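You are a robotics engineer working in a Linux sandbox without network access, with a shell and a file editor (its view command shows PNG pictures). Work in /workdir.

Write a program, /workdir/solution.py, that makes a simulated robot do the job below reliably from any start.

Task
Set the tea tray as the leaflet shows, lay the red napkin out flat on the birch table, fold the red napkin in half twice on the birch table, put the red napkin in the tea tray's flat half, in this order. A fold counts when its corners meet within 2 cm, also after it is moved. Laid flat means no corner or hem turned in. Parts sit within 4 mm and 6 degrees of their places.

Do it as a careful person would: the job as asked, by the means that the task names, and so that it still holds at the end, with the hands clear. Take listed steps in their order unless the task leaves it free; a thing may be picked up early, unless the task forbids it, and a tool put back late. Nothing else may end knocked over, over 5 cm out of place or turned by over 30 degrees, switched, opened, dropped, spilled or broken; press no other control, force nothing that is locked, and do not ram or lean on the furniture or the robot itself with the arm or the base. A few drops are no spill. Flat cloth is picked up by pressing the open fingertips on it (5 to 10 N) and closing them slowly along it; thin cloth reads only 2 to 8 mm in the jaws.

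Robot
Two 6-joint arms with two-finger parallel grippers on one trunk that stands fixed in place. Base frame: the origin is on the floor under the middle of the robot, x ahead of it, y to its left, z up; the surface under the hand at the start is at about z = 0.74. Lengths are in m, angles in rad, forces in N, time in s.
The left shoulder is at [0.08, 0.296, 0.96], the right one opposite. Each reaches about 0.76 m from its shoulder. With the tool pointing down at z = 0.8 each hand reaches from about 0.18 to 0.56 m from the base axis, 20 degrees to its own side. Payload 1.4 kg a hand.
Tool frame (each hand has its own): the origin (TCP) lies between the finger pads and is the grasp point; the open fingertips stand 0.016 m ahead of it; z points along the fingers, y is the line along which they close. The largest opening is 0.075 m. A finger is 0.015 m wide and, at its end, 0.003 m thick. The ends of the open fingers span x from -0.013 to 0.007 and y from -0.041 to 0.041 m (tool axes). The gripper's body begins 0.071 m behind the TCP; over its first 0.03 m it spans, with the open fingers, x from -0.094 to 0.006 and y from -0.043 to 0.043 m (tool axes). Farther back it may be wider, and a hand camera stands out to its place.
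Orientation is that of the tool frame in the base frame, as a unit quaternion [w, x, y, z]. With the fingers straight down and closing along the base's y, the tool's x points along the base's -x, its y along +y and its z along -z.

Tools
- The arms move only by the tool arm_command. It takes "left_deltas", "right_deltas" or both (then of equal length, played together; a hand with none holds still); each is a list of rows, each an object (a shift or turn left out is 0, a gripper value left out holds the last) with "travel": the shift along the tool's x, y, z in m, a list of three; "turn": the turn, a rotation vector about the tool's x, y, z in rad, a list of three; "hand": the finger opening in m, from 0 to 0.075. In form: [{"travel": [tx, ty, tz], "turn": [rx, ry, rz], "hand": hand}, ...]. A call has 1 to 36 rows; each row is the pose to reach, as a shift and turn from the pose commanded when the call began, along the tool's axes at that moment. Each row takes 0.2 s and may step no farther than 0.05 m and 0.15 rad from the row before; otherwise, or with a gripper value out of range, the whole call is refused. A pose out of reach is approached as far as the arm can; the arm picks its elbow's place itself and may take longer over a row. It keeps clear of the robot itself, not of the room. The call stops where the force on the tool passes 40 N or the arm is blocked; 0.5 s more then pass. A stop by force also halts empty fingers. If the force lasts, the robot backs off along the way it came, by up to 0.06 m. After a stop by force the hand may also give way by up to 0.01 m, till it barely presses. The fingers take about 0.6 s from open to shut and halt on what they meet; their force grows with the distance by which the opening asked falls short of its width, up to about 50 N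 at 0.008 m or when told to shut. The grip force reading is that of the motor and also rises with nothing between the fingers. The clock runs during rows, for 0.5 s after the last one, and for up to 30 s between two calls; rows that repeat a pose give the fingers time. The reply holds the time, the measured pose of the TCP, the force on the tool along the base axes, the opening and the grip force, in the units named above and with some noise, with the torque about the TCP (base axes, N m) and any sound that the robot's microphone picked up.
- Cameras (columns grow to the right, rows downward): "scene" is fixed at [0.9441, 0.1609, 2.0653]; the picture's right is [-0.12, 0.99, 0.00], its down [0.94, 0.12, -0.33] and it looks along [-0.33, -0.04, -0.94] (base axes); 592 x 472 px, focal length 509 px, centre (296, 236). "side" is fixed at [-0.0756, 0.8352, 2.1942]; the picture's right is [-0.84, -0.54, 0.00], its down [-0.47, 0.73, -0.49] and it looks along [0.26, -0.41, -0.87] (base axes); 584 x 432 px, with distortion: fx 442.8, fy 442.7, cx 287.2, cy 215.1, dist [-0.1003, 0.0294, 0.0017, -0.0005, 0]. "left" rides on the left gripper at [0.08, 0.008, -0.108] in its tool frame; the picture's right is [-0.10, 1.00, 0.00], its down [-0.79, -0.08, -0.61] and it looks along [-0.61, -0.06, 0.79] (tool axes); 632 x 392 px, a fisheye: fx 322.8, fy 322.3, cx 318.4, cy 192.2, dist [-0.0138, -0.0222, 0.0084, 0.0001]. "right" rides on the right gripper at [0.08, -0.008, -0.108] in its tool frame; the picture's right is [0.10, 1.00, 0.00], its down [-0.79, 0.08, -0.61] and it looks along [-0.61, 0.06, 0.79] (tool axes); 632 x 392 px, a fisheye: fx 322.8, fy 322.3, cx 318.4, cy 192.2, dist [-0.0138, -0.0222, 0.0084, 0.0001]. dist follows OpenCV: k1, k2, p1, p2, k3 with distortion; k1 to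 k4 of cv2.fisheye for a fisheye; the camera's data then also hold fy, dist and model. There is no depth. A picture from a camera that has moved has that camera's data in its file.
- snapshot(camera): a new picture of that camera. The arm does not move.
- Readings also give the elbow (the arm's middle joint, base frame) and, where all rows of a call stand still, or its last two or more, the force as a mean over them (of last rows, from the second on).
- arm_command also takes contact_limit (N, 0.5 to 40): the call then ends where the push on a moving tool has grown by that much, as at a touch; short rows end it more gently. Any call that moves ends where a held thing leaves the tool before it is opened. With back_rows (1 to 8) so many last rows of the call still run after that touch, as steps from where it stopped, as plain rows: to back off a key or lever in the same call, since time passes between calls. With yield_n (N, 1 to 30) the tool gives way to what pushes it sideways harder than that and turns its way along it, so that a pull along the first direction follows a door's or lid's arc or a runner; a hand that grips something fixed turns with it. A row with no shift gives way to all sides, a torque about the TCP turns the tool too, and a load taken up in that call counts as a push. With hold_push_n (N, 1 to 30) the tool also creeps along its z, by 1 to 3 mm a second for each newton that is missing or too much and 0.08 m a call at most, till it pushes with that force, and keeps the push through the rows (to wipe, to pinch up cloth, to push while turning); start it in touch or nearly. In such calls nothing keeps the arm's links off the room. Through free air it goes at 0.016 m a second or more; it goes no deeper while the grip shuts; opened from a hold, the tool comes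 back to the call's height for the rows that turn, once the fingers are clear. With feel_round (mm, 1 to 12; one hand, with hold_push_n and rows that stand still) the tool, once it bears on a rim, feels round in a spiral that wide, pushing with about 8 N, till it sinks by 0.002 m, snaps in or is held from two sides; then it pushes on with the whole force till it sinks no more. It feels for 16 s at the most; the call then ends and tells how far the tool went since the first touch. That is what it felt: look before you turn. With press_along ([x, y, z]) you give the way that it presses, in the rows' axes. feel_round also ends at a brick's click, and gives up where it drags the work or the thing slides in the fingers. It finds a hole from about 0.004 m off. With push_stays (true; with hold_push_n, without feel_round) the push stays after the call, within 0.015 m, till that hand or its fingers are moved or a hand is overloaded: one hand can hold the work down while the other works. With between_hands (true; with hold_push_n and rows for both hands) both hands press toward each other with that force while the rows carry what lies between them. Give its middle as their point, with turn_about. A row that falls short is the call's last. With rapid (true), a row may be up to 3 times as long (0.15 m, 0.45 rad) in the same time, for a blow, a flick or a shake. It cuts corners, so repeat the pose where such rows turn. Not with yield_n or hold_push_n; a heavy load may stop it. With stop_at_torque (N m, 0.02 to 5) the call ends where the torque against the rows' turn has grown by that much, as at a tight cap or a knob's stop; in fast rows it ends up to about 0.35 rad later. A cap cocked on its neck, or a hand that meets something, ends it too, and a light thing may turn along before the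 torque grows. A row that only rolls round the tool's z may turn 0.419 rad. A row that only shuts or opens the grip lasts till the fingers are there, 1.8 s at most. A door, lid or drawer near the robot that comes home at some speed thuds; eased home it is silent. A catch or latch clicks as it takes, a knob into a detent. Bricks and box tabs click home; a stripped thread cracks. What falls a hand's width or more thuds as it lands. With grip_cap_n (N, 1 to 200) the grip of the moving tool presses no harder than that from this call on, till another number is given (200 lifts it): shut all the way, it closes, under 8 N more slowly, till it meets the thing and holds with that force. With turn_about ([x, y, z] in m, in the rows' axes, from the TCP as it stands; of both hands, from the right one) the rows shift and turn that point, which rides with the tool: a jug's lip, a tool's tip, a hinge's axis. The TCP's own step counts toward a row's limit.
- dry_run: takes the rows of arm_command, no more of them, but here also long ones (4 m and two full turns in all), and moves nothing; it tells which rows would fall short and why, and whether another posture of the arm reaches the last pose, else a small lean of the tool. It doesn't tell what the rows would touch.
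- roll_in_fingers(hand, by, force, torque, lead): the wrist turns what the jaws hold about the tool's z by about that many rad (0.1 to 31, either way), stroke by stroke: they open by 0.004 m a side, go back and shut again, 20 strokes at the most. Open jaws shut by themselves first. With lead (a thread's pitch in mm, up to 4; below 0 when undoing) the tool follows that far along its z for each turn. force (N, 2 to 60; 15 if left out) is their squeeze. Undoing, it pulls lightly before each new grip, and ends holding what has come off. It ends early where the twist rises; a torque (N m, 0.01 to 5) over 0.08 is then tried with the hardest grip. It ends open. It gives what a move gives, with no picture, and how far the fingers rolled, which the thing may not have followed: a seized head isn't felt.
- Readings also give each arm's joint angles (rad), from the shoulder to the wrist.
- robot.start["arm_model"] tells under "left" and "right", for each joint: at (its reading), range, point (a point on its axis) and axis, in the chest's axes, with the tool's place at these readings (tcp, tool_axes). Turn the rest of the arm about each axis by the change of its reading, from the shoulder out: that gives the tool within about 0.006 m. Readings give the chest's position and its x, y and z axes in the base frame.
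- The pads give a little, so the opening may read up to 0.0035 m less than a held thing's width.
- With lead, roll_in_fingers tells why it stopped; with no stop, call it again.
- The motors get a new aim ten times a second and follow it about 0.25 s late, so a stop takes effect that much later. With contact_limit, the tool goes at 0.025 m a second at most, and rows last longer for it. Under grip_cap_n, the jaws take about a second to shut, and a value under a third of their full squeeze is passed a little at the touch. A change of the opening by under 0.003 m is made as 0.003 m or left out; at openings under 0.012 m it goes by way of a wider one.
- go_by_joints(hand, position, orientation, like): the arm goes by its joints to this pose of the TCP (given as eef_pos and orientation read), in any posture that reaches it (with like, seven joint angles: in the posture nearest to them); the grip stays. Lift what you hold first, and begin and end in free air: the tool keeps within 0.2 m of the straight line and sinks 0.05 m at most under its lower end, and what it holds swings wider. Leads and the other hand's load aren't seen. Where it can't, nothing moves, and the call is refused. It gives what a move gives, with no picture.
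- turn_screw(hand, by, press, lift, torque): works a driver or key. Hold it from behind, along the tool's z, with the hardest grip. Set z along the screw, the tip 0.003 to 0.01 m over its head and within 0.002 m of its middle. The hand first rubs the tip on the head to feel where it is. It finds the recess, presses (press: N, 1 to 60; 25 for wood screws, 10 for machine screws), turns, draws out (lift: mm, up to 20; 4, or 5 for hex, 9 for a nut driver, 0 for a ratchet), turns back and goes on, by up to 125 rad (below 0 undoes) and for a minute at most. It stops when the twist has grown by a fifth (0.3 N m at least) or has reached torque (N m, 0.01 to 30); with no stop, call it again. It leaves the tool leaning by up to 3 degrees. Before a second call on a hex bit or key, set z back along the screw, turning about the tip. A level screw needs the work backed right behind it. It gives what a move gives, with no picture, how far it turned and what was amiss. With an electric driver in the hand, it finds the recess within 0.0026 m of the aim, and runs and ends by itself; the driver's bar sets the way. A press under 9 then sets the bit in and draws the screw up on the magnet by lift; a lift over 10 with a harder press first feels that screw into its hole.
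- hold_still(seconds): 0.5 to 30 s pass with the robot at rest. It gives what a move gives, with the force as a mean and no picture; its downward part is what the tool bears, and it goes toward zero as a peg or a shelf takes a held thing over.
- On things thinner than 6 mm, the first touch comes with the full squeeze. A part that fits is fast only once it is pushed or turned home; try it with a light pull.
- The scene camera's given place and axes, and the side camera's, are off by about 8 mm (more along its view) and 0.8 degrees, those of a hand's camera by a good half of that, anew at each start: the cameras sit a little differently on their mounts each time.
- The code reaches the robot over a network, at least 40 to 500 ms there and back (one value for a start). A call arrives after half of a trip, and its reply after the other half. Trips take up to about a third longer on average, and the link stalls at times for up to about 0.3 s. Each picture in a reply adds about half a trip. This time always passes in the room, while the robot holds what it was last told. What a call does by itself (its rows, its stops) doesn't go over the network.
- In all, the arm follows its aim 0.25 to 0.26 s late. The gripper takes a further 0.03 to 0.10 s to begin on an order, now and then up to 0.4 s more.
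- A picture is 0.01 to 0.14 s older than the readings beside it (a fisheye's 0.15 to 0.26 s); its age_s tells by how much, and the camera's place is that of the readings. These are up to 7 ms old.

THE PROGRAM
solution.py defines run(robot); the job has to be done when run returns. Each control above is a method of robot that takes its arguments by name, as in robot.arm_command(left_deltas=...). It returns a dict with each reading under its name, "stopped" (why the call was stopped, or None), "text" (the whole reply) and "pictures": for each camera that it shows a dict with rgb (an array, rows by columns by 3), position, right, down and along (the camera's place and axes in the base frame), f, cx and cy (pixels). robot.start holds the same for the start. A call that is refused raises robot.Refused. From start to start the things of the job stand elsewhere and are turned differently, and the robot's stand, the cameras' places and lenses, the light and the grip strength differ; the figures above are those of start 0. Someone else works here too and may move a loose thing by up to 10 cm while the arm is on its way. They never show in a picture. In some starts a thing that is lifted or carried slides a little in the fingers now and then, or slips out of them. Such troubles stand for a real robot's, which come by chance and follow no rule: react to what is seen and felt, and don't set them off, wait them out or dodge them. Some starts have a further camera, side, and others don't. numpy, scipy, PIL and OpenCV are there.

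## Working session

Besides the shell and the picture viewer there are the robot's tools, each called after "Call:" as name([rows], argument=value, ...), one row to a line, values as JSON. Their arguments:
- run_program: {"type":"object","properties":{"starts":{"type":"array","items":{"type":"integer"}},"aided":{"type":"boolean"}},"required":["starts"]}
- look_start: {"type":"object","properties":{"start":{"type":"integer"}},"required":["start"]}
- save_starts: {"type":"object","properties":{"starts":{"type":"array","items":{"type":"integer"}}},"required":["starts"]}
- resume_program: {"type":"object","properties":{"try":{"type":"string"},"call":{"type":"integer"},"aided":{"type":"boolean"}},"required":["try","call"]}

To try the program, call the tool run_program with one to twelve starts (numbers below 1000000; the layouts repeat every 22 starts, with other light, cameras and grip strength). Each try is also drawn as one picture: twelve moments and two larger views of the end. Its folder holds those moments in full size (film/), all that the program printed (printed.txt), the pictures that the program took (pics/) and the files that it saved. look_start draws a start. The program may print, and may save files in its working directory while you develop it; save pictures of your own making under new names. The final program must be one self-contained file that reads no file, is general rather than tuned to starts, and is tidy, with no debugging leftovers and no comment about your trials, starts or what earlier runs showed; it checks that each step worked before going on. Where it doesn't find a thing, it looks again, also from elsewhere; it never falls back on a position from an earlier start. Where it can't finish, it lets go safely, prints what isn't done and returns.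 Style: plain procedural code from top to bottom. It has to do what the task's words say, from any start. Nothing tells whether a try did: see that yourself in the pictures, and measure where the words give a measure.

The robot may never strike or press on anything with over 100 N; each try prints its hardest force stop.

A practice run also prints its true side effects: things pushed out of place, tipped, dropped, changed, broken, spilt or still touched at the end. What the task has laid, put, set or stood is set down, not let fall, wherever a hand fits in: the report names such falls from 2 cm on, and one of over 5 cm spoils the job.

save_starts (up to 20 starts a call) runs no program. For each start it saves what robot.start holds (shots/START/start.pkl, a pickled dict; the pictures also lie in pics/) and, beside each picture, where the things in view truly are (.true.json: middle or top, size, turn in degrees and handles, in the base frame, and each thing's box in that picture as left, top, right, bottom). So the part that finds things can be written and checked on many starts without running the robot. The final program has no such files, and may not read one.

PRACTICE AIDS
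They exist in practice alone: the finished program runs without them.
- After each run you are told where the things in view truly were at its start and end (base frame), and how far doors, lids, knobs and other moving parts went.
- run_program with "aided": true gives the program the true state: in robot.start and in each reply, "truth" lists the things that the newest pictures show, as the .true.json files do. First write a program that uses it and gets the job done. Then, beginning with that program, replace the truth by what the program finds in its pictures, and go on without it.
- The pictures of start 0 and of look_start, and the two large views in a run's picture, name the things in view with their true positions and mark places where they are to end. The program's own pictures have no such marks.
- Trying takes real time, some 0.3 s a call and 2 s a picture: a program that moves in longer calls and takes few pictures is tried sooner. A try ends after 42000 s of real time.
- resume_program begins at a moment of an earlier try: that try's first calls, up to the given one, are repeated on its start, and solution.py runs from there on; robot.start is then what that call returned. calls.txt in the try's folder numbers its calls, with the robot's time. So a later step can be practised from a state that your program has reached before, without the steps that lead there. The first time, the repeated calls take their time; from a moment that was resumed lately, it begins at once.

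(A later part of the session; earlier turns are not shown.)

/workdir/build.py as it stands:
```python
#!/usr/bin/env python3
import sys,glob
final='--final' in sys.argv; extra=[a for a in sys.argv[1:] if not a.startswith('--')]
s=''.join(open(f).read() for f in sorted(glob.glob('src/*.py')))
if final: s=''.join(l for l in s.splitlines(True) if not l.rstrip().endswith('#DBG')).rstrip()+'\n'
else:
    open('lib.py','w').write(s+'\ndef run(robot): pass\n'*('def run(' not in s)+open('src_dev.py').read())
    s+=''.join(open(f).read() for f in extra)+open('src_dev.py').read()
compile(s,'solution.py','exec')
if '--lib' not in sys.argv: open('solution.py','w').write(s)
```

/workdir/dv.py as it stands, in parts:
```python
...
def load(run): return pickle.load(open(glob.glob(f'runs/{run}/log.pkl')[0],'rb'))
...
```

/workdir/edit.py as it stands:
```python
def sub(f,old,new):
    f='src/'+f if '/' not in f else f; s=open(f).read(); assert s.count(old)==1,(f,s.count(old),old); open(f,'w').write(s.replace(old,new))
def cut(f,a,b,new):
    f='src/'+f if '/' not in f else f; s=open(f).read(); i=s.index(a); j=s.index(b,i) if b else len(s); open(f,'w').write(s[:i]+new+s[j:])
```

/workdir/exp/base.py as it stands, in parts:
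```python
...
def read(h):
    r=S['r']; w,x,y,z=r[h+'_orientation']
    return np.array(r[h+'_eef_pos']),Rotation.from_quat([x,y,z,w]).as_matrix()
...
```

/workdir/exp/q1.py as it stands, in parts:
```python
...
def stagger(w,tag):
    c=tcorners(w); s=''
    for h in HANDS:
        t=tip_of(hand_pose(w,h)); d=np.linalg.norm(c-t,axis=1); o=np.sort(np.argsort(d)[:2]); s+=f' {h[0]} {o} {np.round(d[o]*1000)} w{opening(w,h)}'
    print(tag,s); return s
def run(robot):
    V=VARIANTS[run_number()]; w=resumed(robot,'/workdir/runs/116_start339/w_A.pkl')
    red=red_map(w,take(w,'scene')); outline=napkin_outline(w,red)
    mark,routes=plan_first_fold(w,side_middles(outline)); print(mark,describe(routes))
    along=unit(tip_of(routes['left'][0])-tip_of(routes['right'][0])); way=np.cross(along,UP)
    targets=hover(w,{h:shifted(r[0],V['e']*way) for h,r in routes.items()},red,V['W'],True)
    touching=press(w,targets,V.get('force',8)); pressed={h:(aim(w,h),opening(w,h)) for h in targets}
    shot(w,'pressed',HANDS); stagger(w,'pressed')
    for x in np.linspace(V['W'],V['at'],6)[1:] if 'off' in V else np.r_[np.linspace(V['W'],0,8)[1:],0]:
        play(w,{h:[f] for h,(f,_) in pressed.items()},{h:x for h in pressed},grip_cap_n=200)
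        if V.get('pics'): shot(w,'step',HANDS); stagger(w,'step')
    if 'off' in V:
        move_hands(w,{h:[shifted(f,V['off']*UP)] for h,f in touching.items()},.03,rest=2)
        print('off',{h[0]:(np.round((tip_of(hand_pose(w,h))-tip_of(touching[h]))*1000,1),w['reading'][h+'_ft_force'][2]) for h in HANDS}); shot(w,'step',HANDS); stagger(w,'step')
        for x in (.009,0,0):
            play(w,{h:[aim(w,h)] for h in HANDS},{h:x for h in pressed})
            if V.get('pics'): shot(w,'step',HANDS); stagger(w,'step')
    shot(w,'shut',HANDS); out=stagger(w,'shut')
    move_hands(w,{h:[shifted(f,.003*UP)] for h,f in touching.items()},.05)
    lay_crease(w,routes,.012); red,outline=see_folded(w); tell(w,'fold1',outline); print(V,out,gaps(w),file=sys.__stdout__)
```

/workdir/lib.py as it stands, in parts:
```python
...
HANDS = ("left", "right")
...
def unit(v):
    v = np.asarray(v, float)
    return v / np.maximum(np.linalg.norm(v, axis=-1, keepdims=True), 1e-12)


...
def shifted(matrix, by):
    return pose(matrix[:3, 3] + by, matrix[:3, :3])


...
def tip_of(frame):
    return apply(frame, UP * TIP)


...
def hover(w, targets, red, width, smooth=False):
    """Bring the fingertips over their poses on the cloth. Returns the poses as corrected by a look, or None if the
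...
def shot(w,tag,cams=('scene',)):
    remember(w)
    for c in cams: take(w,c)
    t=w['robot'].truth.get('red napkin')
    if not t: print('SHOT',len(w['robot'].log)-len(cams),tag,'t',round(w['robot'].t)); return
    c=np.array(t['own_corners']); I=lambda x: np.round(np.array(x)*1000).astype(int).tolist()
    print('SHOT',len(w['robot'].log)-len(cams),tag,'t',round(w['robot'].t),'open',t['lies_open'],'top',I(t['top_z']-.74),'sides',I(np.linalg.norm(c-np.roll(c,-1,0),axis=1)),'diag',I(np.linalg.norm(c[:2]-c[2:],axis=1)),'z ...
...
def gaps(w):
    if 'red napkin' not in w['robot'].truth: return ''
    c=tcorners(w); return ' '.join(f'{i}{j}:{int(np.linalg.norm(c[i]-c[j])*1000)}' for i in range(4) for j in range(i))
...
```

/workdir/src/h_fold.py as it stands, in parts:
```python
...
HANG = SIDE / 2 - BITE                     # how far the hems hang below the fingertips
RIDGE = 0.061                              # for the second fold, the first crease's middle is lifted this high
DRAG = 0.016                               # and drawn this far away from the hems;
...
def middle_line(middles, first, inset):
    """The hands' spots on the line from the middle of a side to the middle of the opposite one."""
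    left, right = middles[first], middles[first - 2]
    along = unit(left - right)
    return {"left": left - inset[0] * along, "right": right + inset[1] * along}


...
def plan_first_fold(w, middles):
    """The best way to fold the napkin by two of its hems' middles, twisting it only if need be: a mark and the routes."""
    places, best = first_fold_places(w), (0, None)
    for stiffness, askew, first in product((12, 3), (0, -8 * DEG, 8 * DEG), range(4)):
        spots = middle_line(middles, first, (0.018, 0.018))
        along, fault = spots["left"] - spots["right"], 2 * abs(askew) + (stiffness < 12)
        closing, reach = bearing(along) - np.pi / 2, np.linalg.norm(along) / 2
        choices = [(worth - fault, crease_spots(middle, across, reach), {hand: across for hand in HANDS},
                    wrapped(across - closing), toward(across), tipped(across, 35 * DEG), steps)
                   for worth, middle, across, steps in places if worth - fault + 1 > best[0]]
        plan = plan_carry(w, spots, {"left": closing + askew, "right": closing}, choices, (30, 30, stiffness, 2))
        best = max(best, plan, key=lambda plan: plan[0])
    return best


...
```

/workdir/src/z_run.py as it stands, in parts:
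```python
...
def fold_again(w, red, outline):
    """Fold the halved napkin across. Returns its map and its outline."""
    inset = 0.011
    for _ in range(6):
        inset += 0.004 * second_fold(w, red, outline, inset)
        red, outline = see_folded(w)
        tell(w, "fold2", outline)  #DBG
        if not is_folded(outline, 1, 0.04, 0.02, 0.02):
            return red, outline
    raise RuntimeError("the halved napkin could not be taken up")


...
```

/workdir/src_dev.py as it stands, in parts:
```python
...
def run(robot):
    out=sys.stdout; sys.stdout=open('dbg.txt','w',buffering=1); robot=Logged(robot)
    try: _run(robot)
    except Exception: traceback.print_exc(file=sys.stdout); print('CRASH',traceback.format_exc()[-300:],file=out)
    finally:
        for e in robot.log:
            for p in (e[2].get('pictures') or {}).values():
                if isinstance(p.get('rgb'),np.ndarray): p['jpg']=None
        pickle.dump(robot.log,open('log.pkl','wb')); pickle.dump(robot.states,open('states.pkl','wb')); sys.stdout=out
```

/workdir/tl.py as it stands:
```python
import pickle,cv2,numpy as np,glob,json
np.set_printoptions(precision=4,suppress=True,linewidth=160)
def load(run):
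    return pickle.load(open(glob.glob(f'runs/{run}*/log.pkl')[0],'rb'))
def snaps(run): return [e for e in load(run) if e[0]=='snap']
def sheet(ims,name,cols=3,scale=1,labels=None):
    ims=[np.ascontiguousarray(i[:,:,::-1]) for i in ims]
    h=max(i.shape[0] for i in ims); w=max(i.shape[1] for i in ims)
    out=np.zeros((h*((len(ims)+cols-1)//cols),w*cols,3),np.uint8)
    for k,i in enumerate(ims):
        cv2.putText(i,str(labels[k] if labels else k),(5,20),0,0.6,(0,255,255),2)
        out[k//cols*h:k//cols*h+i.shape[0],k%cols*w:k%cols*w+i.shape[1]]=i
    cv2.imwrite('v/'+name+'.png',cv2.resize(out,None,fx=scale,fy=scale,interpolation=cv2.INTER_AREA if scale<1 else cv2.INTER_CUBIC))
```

```bash
cd /workdir && cat src/g_lay.py
```

```text
# ---------------------------------------------------------------- laying the napkin flat

MIDDLE = -0.295                            # the napkin is worked on this far from the table's middle line
LAYING = [(0.1, 0, 0.05), (0.4, 0.115, 0.16), (0.7, 0.23, 0.23), (1, 0.355, 0.255), (1, 0.275, 0.18), (1, 0.195, 0.1),
          (1, 0.12, 0.06), (1, 0.057, 0.048), (1, 0, 0)]


def table_spot(w, ahead, aside):
    """A spot given by its distance from the table's near edge and from its middle line."""
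    return apply(on_table(w["places"]["table"]), (ahead - TABLE[0], aside, 0))[:2]


def table_coords(w, spots):
    """The distances of spots from the table's near edge and from its middle line."""
    return turned(np.asarray(spots) - w["places"]["table"][:2], -w["places"]["table"][2]) + (TABLE[0], 0)


def rim_of(middle, angle, halves):
    """Points round a rectangle."""
    points = grid((1, 0.25), (1, 0.25))
    return middle + turned(points[np.abs(points).max(1) == 1] * halves, angle)


def free_room(w, spots):
    """How far some spots keep from the tray, the drying board and the leaflet; and from the table's edges."""
    tray, board, table = (turned(spots - w["places"][name][:2], -w["places"][name][2]) for name in ("tray", "board", "table"))
    things = [np.max(np.abs(tray) - TRAY, -1), np.max(np.abs(board) - BOARD, -1), np.max((0, -0.18) - table, -1)]
    return np.min(things), np.min(np.array(TABLE) - np.abs(table))


def crease_spots(middle, across, reach):
    """The hands' spots on a line: the left hand's to the left, as seen along the direction `across`."""
    return {hand: middle + side * reach * toward(across + np.pi / 2) for hand, side in zip(HANDS, (1, -1))}


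def taking_mark(w, spots, closing):
    """How well the hands can pinch the cloth at their spots, closing in a direction."""
    askew = {hand: (hand in spots) * (30 * wrapped(TURNS, np.pi) ** 2 + SLIDING) for hand in HANDS}
    which, _, marks = stances(w, spots, {hand: closing for hand in spots}, askew)
    return np.max(marks - np.add.outer(*(askew[hand][which[hand]] for hand in HANDS)) / 2)


def tipped(trail, angle):
    """The rotation vector that tilts fingers which point down toward a direction."""
    return angle * np.cross(np.r_[toward(trail), 0], UP)


def plan_lay(w, spots, closings):
    """The best way to hang the napkin up by spots on two opposite hems, whichever hand takes which, and to draw it over
    the table toward the near edge: a mark and the routes."""
    plans, ahead = [], w["places"]["table"][2]
    for hands in (HANDS, HANDS[::-1]):
        taken = dict(zip(hands, spots))
        turn = wrapped(ahead - bearing(taken["left"] - taken["right"]) + np.pi / 2)
        choices = [(-0.3 * (hands != HANDS) - 3 * abs(aside) - 0.3 * abs(tip_over),
                    crease_spots(table_spot(w, -0.012, MIDDLE + aside), ahead, SIDE / 2 - 0.015),
                    {hand: ahead for hand in HANDS}, turn, toward(ahead), tipped(ahead, tip_over), LAYING)
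                   for aside, tip_over in grid((0.02, 0.02), (30 * DEG, 15 * DEG))]
        plans.append(plan_carry(w, taken, dict(zip(hands, closings)), choices, (4, 4, 1, 0.5), 0.032))
    return max(plans, key=lambda plan: plan[0])


def lay_by_hem(w, red, routes):
    """Hang the napkin up and draw it down onto the table; and if enough of it lies there to hold the rest, on over the
    near edge, so that the end beyond the fingers falls open. False if it couldn't be taken."""
    if not take_cloth(w, red, routes, 7):
        return False
    along = unit(routes["left"][-1][:3, 3] - routes["right"][-1][:3, 3])
    slack = {hand: route[:1] + [shifted(step, -0.02 * side * along) for step in route[1:-1]]
             for (hand, route), side in zip(sorted(routes.items()), (1, -1))}
    held = carry(w, slack, 0.15, 0.014)
    rows = map_axes(w)[0] > table_spot(w, 0.13, MIDDLE)[0]
    lying = np.sum(red_map(w, take(w, w["fixed"][0]))[rows] > 0) * CELL ** 2 / SIDE
    print("  lying", held, round(lying * 1000))  #DBG
    share = np.clip((lying - 0.045) / 0.04, 0.15, 1) if held else 0.15
    ends = {hand: shifted(route[-1], (aim(w, hand) - route[-2])[:3, 3] + (1 - share) * (route[-2] - route[-1])[:3, 3] * (1, 1, 0))
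            for hand, route in routes.items()}
    move_hands(w, {hand: [between(aim(w, hand), shifted(end, 0.025 * UP), 0.8), end] for hand, end in ends.items()}, 0.08, rest=2)
    shot(w, "laid", HANDS)  #DBG
    withdraw(w, HANDS, 0.03)
    return True


def full_square(outline):
    """The corners that the napkin would have if all of its outline that isn't turned in stayed where it is."""
    def corners_of(x):
        return x[:2] + np.array([(0, 0), (1, 0), (1, 1), (0, 1)]) @ toward(x[2:]) * SIDE

    def misfit(x):
        gaps = beyond(corners_of(x), outline) / 0.003
        return np.r_[np.where(gaps > 0, gaps / 2, np.tanh(gaps / 2)), (x[3] - x[2] - np.pi / 2) / DEG / 2]

    corners = four_corners(outline)
    starts = [np.r_[corner, angle, angle + np.pi / 2] for corner, side in zip(corners, bearing(sides_of(corners)))
              for angle in (side, side - 8 * DEG)]
    return corners_of(min((least_squares(misfit, start, max_nfev=30) for start in starts), key=lambda found: found.cost).x)


def is_flat(outline, curled=False):
    """Whether an outline is that of the whole napkin: four full, straight hems that end in sharp corners, or in
    `curled` ones, which stand up a little and so look blunt."""
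    corners = four_corners(outline)
    sharp = corner_marks(outline)[0][(tips_of(outline)[:, None] + np.arange(-4, 5)) % len(outline)].max(1)
    return (max(cdist(corners, outline).min(1).max(), np.abs(beyond(corners, outline)).max()) < 0.0135 + 0.002 * curled
            and (curled or sharp.min() > 0.16) and np.linalg.norm(sides_of(corners), axis=1).min() > SIDE - 0.011)


def far_side_is_flat(outline):
    """Whether the side of an outline that is farthest from the robot is a full, straight hem with square corners."""
    corners = four_corners(outline)
    corners = np.roll(corners, -np.argmax((corners + sides_of(corners) / 2)[:, 0]), 0)
    sides, points = sides_of(corners), outline[beyond(corners[:2], outline) < 0.08]
    return (np.linalg.norm(sides[0]) > SIDE - 0.016 and cdist(corners[:2], outline).min(1).max() < 0.018
            and np.abs(beyond(corners, points)).max() < 0.016 and np.abs(unit(sides[[1, 3]]) @ unit(sides[0])).max() < 0.2)


def near_side(w, outline):
    """The left and the right end of the side that is nearest to the robot."""
    points = full_square(outline) if area_of(outline) > 0.75 * SIDE ** 2 else outline
    ahead, aside = table_coords(w, points).T
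    return np.array([points[np.argmax(side * aside - 1.2 * ahead)] for side in (1, -1)])


def spread(w, red, outline):
    """Draw a heap out by the near corner on its roomier side."""
    marks, inward = corner_marks(outline)
    ahead, aside = table_coords(w, outline).T
    side = np.sign(MIDDLE - aside.mean())
    corner = max(likely_corners(outline), key=lambda index: marks[index] + 8 * (side * aside[index] - ahead[index]))
    path = [outline[corner] + 0.028 * toward(inward[corner]), table_spot(w, 0.075, MIDDLE - 0.025 + 0.17 * side)]
    slide(w, red, [{hand: path} for hand in HANDS])


def push_over_edge(w, red, outline, depth, back):
    """With a hand near each side, `depth` behind the near hem, stretch the napkin and slide that hem over the table's
    edge, where what is turned under falls open. With `back`, draw it up again."""
    ends, options = near_side(w, outline), []
    along = unit(ends[0] - ends[1])
    behind, aside = cross(outline - ends.mean(0), along), (outline - ends.mean(0)) @ along
    for depth in depth - np.array([0, 0.02, 0.04]):
        gaps = np.abs(behind - min(depth, 0.7 * behind.max()))
        sides = aside[gaps < gaps.min() + 0.004]
        sides = np.array([sides.max() - 0.04, sides.min() + 0.04])
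        stretch = np.clip(0.12 - (sides[0] - sides[1]) / 2, 0.005, 0.03)
        options.append({hand: [ends.mean(0) + side * along + depth * turned(along, -np.pi / 2)]
                        + [table_spot(w, ahead, MIDDLE + side + sign * stretch) for ahead in [0.03] + back * [depth + 0.04]]
                        for hand, side, sign in zip(HANDS, sides, (1, -1))})
    return slide(w, red, options)


def draw_up(w, red, outline, dip):
    """Take the napkin near its far side, let `dip` of its length down over the table's edge, and draw it up again."""
    ahead, aside = table_coords(w, outline).T
    far = ahead[np.abs(aside - aside.mean()) < 0.045]
    far, corners = far[far > far.mean()].min(), four_corners(outline)
    askew = wrapped(bearing(sides_of(corners)[np.argmax((corners + sides_of(corners) / 2)[:, 0])]), np.pi / 2)
    askew *= area_of(outline) > 0.7 * SIDE ** 2
    paths = [[table_spot(w, far - inset, aside.mean()), table_spot(w, max(0.04, min(far, SIDE - dip if dip else far) - inset), aside.mean()),
              table_spot(w, min(SIDE + 0.03, far + 0.115) - inset, MIDDLE + 0.02)] for inset in (0.055, 0.08, 0.105)]
    slide(w, red, [{"right": path} for path in paths], [np.pi / 2 + askew, np.pi / 2, np.pi / 2])


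def lay_by_best_hem(w, red, outline, hems, inset):
    """Lay the napkin by one of `hems`, each a mark and two indices of its outline. False if none could be taken.

    The fingers take the hems on either side of it, clear of the corners, whose tips would stay bent.
    """
    best = (-np.inf, None)
    for mark, first, second in hems[:4]:
        stretches = outline[(np.array([[first], [second]]) + np.outer((-1, 1), np.arange(12, 39))) % len(outline)]
        closings = bearing(stretches[:, -1] - stretches[:, 0])
        worth, routes = plan_lay(w, stretches.mean(1) + inset * toward(closings + (-np.pi / 2, np.pi / 2)), closings)
        print("  hem", round(mark, 2), np.round(table_coords(w, outline[[first, second]]), 2).tolist(), round(worth, 2), routes and describe(routes))  #DBG
        if routes:
            best = max(best, (max(worth, -1) + 4 * mark, routes), key=lambda plan: plan[0])
    return bool(best[1]) and lay_by_hem(w, red, best[1])


def shift_napkin(w, red, outline, middle, turn):
    """Slide the napkin till its middle is at a spot, and turn it, with a hand on each side."""
    corners = four_corners(outline)
    centre, way = corners.mean(0), middle - corners.mean(0)
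    side = np.argmax(sides_of(corners)[:, 1])
    along = sides_of(corners)[side] / 2 - 0.04 * unit(sides_of(corners)[side])
    lead = np.clip(cross(unit(along), way) / 0.15, -0.3, 0.3) * sides_of(corners)[(side + 1) % 4]
    slide(w, red, [{hand: [centre + spot, middle + turned(spot, turn)]
                    for hand, spot in zip(HANDS, (lead + share * along, lead - share * along))} for share in (1, 0.7)])


def shake_out(w, red, spot):
    """Lift the napkin by its top layer at a spot, so that its folds fall open, and draw it down again."""
    trails = w["places"]["table"][2] + np.array([-45, 45]) * DEG
    choices = [(0, table_spot(w, 0.09, MIDDLE - 0.15 * np.sin(trail)), trail) for trail in trails]
    steps = [(0.1, 0, 0.05), (0.5, 0.12, 0.2), (1, 0.24, 0.3), (1, 0.12, 0.15), (1, 0, 0)]
    _, routes = max((plan_carry(w, {hand: spot}, {hand: 0}, [(worth, {hand: end}, {hand: 0}, 0, toward(trail), 0 * UP, steps)
                                                             for worth, end, trail in choices], (0, 0, 0.3, 0.05), 0.015)
                     for hand in HANDS), key=lambda plan: plan[0])
    print("  shake", round(_, 2), routes and describe(routes))  #DBG
    if routes and take_cloth(w, red, routes, 6):
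        carry(w, routes, 0.15)
        withdraw(w, list(routes), 0.03)


def lay_flat(w):
    """Lay the napkin out till it is flat. Returns its map and its outline."""
    done = []
    for _ in range(24):
        red, outline = see_napkin(w)
        area = area_of(outline) / SIDE ** 2
        since = done[len(done) - done[::-1].index("lay"):] if "lay" in done else done
        overhangs, far_side_flat = table_coords(w, outline)[:, 0].min() < 0.004, area > 0.6 and far_side_is_flat(outline)
        shot(w, "flat", w["fixed"][:1]); checkpoint(w, "flat%d" % _); corners = four_corners(outline)  #DBG
        print("FLAT", done[-1:], round(area, 3), np.round(np.linalg.norm(sides_of(corners), axis=1) * 1000), np.round(cdist(corners, outline).min(1) * 1000), round(np.abs(beyond(corners, outline)).max() * 1000), "far flat", far_side_flat)  #DBG
        if not overhangs and is_flat(outline, done.count("dip") > 2):
            return red, outline
        if done[-1:] == ["push"] or done[-1:] == ["lay"] and far_side_flat:
            draw_up(w, red, outline, 0.12 + 0.035 * since.count("dip"))
            done.append("dip")
        elif overhangs and done[-1:] != ["spread"] and done[-3:] != ["draw"] * 3:
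            draw_up(w, red, outline, 0)
            done.append("draw")
        elif area < 0.42 and "spread" not in since[-2:]:
            spread(w, red, outline)
            done.append("spread")
        elif far_side_flat and since.count("push") < 2:
            push_over_edge(w, red, outline, 0.085, False)
            done.append("push")
        elif done[-1:] in (["comb"], ["draw"], ["dip"]):
            laid = lay_by_best_hem(w, red, outline, likely_hems(outline), 0.015 + 0.006 * ("miss" in since))
            done.append("lay" if laid else "miss")
        else:
            push_over_edge(w, red, outline, 0.12, True)
            done.append("comb")
    raise RuntimeError("the napkin could not be laid flat")
```

```bash
cd /workdir && python3 - <<'E'
s=open('exp/q1.py').read()
import re
s=re.sub(r"VARIANTS=.*\n","VARIANTS={120:dict(W=.055,e=0,i=.008),121:dict(W=.055,e=.005,i=0),122:dict(W=.055,e=-.005,i=0),123:dict(W=.055,e=0,i=-.008),124:dict(W=.055,e=0,i=.008,force=5)}\n",s,1)
s=s.replace("targets=hover(w,{h:shifted(r[0],V['e']*way) for h,r in routes.items()},red,V['W'],True)",
"routes={h:[shifted(f,sd*V['i']*unit(tip_of(a)-tip_of(b))) for f,a,b in zip(routes[h],routes['left'],routes['right'])] for h,sd in zip(HANDS,(1,-1))}\n    targets=hover(w,{h:shifted(r[0],V['e']*way) for h,r in routes.items()},red,V['W'],True)")
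s=s.replace("shot(w,'pressed',HANDS); stagger(w,'pressed')","shot(w,'pressed',HANDS); o0=stagger(w,'pressed')").replace("print(V,out,gaps(w)","print(V,o0,out,gaps(w)")
open('exp/q1.py','w').write(s)
E
./build.py exp/q1.py
```

```text
<stdin>:3: DeprecationWarning: 'count' is passed as positional argument
```

Call:
resume_program(try="116_start339", call=509, aided=true)

```text
start 339: the program ran to its end; ended at 940 s after 52 calls; force stops 0; side effects: none; picture: runs/120_start339/film.png
truly, at the start (base frame, m): wooden tea tray middle [0.502, 0.376, 0.751], turned -91.0 degrees; tea cup middle [0.284, 0.558, 0.784], turned 169.0 degrees; mint tea tin middle [0.285, 0.292, 0.778], turned 147.0 degrees; sugar pot middle [0.276, 0.215, 0.77], turned 24.0 degrees; tea infuser middle [0.315, 0.46, 0.775], turned -90.0 degrees; cup lid middle [0.266, 0.382, 0.761], turned -172.0 degrees; sugar pot lid middle [0.315, 0.127, 0.757], turned -90.0 degrees; red napkin middle [0.469, -0.253, 0.758], its own corners [[0.477, -0.165, 0.764], [0.503, -0.249, 0.741], [0.531, -0.391, 0.741], [0.34, -0.208, 0.741]], 36% lying open; birch table top [0.63, 0.17, 0.74], turned -90.0 degrees; tea tray's flat half top [0.501, 0.3, 0.745], turned -91.0 degrees; drying board middle [0.315, 0.34, 0.744], turned -90.0 degrees
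truly, at the end (base frame, m): wooden tea tray middle [0.502, 0.376, 0.751], turned -91.0 degrees; tea cup middle [0.451, 0.48, 0.781], turned 130.0 degrees; mint tea tin middle [0.557, 0.515, 0.775], turned 112.0 degrees; sugar pot middle [0.554, 0.436, 0.767], turned 104.0 degrees; tea infuser middle [0.452, 0.48, 0.8], turned -98.0 degrees; cup lid middle [0.451, 0.48, 0.835], turned -110.0 degrees; sugar pot lid middle [0.553, 0.436, 0.791], turned -40.0 degrees; red napkin middle [0.477, -0.122, 0.741], its own corners [[0.651, -0.101, 0.741], [0.381, -0.254, 0.749], [0.375, -0.266, 0.741], [0.648, -0.107, 0.741]], 52% lying open; birch table top [0.63, 0.17, 0.74], turned -90.0 degrees; tea tray's flat half top [0.501, 0.3, 0.745], turned -91.0 degrees; moisture meter middle [0.25, -0.617, 0.91], turned 90.0 degrees; copper watering jug middle [0.038, -0.681, 0.962], turned -70.0 degrees; drying board middle [0.315, 0.34, 0.744], turned -90.0 degrees; seedling tray middle [0.52, -0.66, 0.934], turned 90.0 degrees; soaking bowl middle [-0.17, -0.63, 0.928], turned 90.0 degrees
{'W': 0.055, 'e': 0, 'i': 0.008}  l [0 3] [155. 156.] w0.0549 r [1 2] [159. 152.] w0.0546  l [0 3] [129. 137.] w0.0019 r [1 2] [135. 136.] w0.0019 10:310 20:321 21:15 30:6 31:304 32:315
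```

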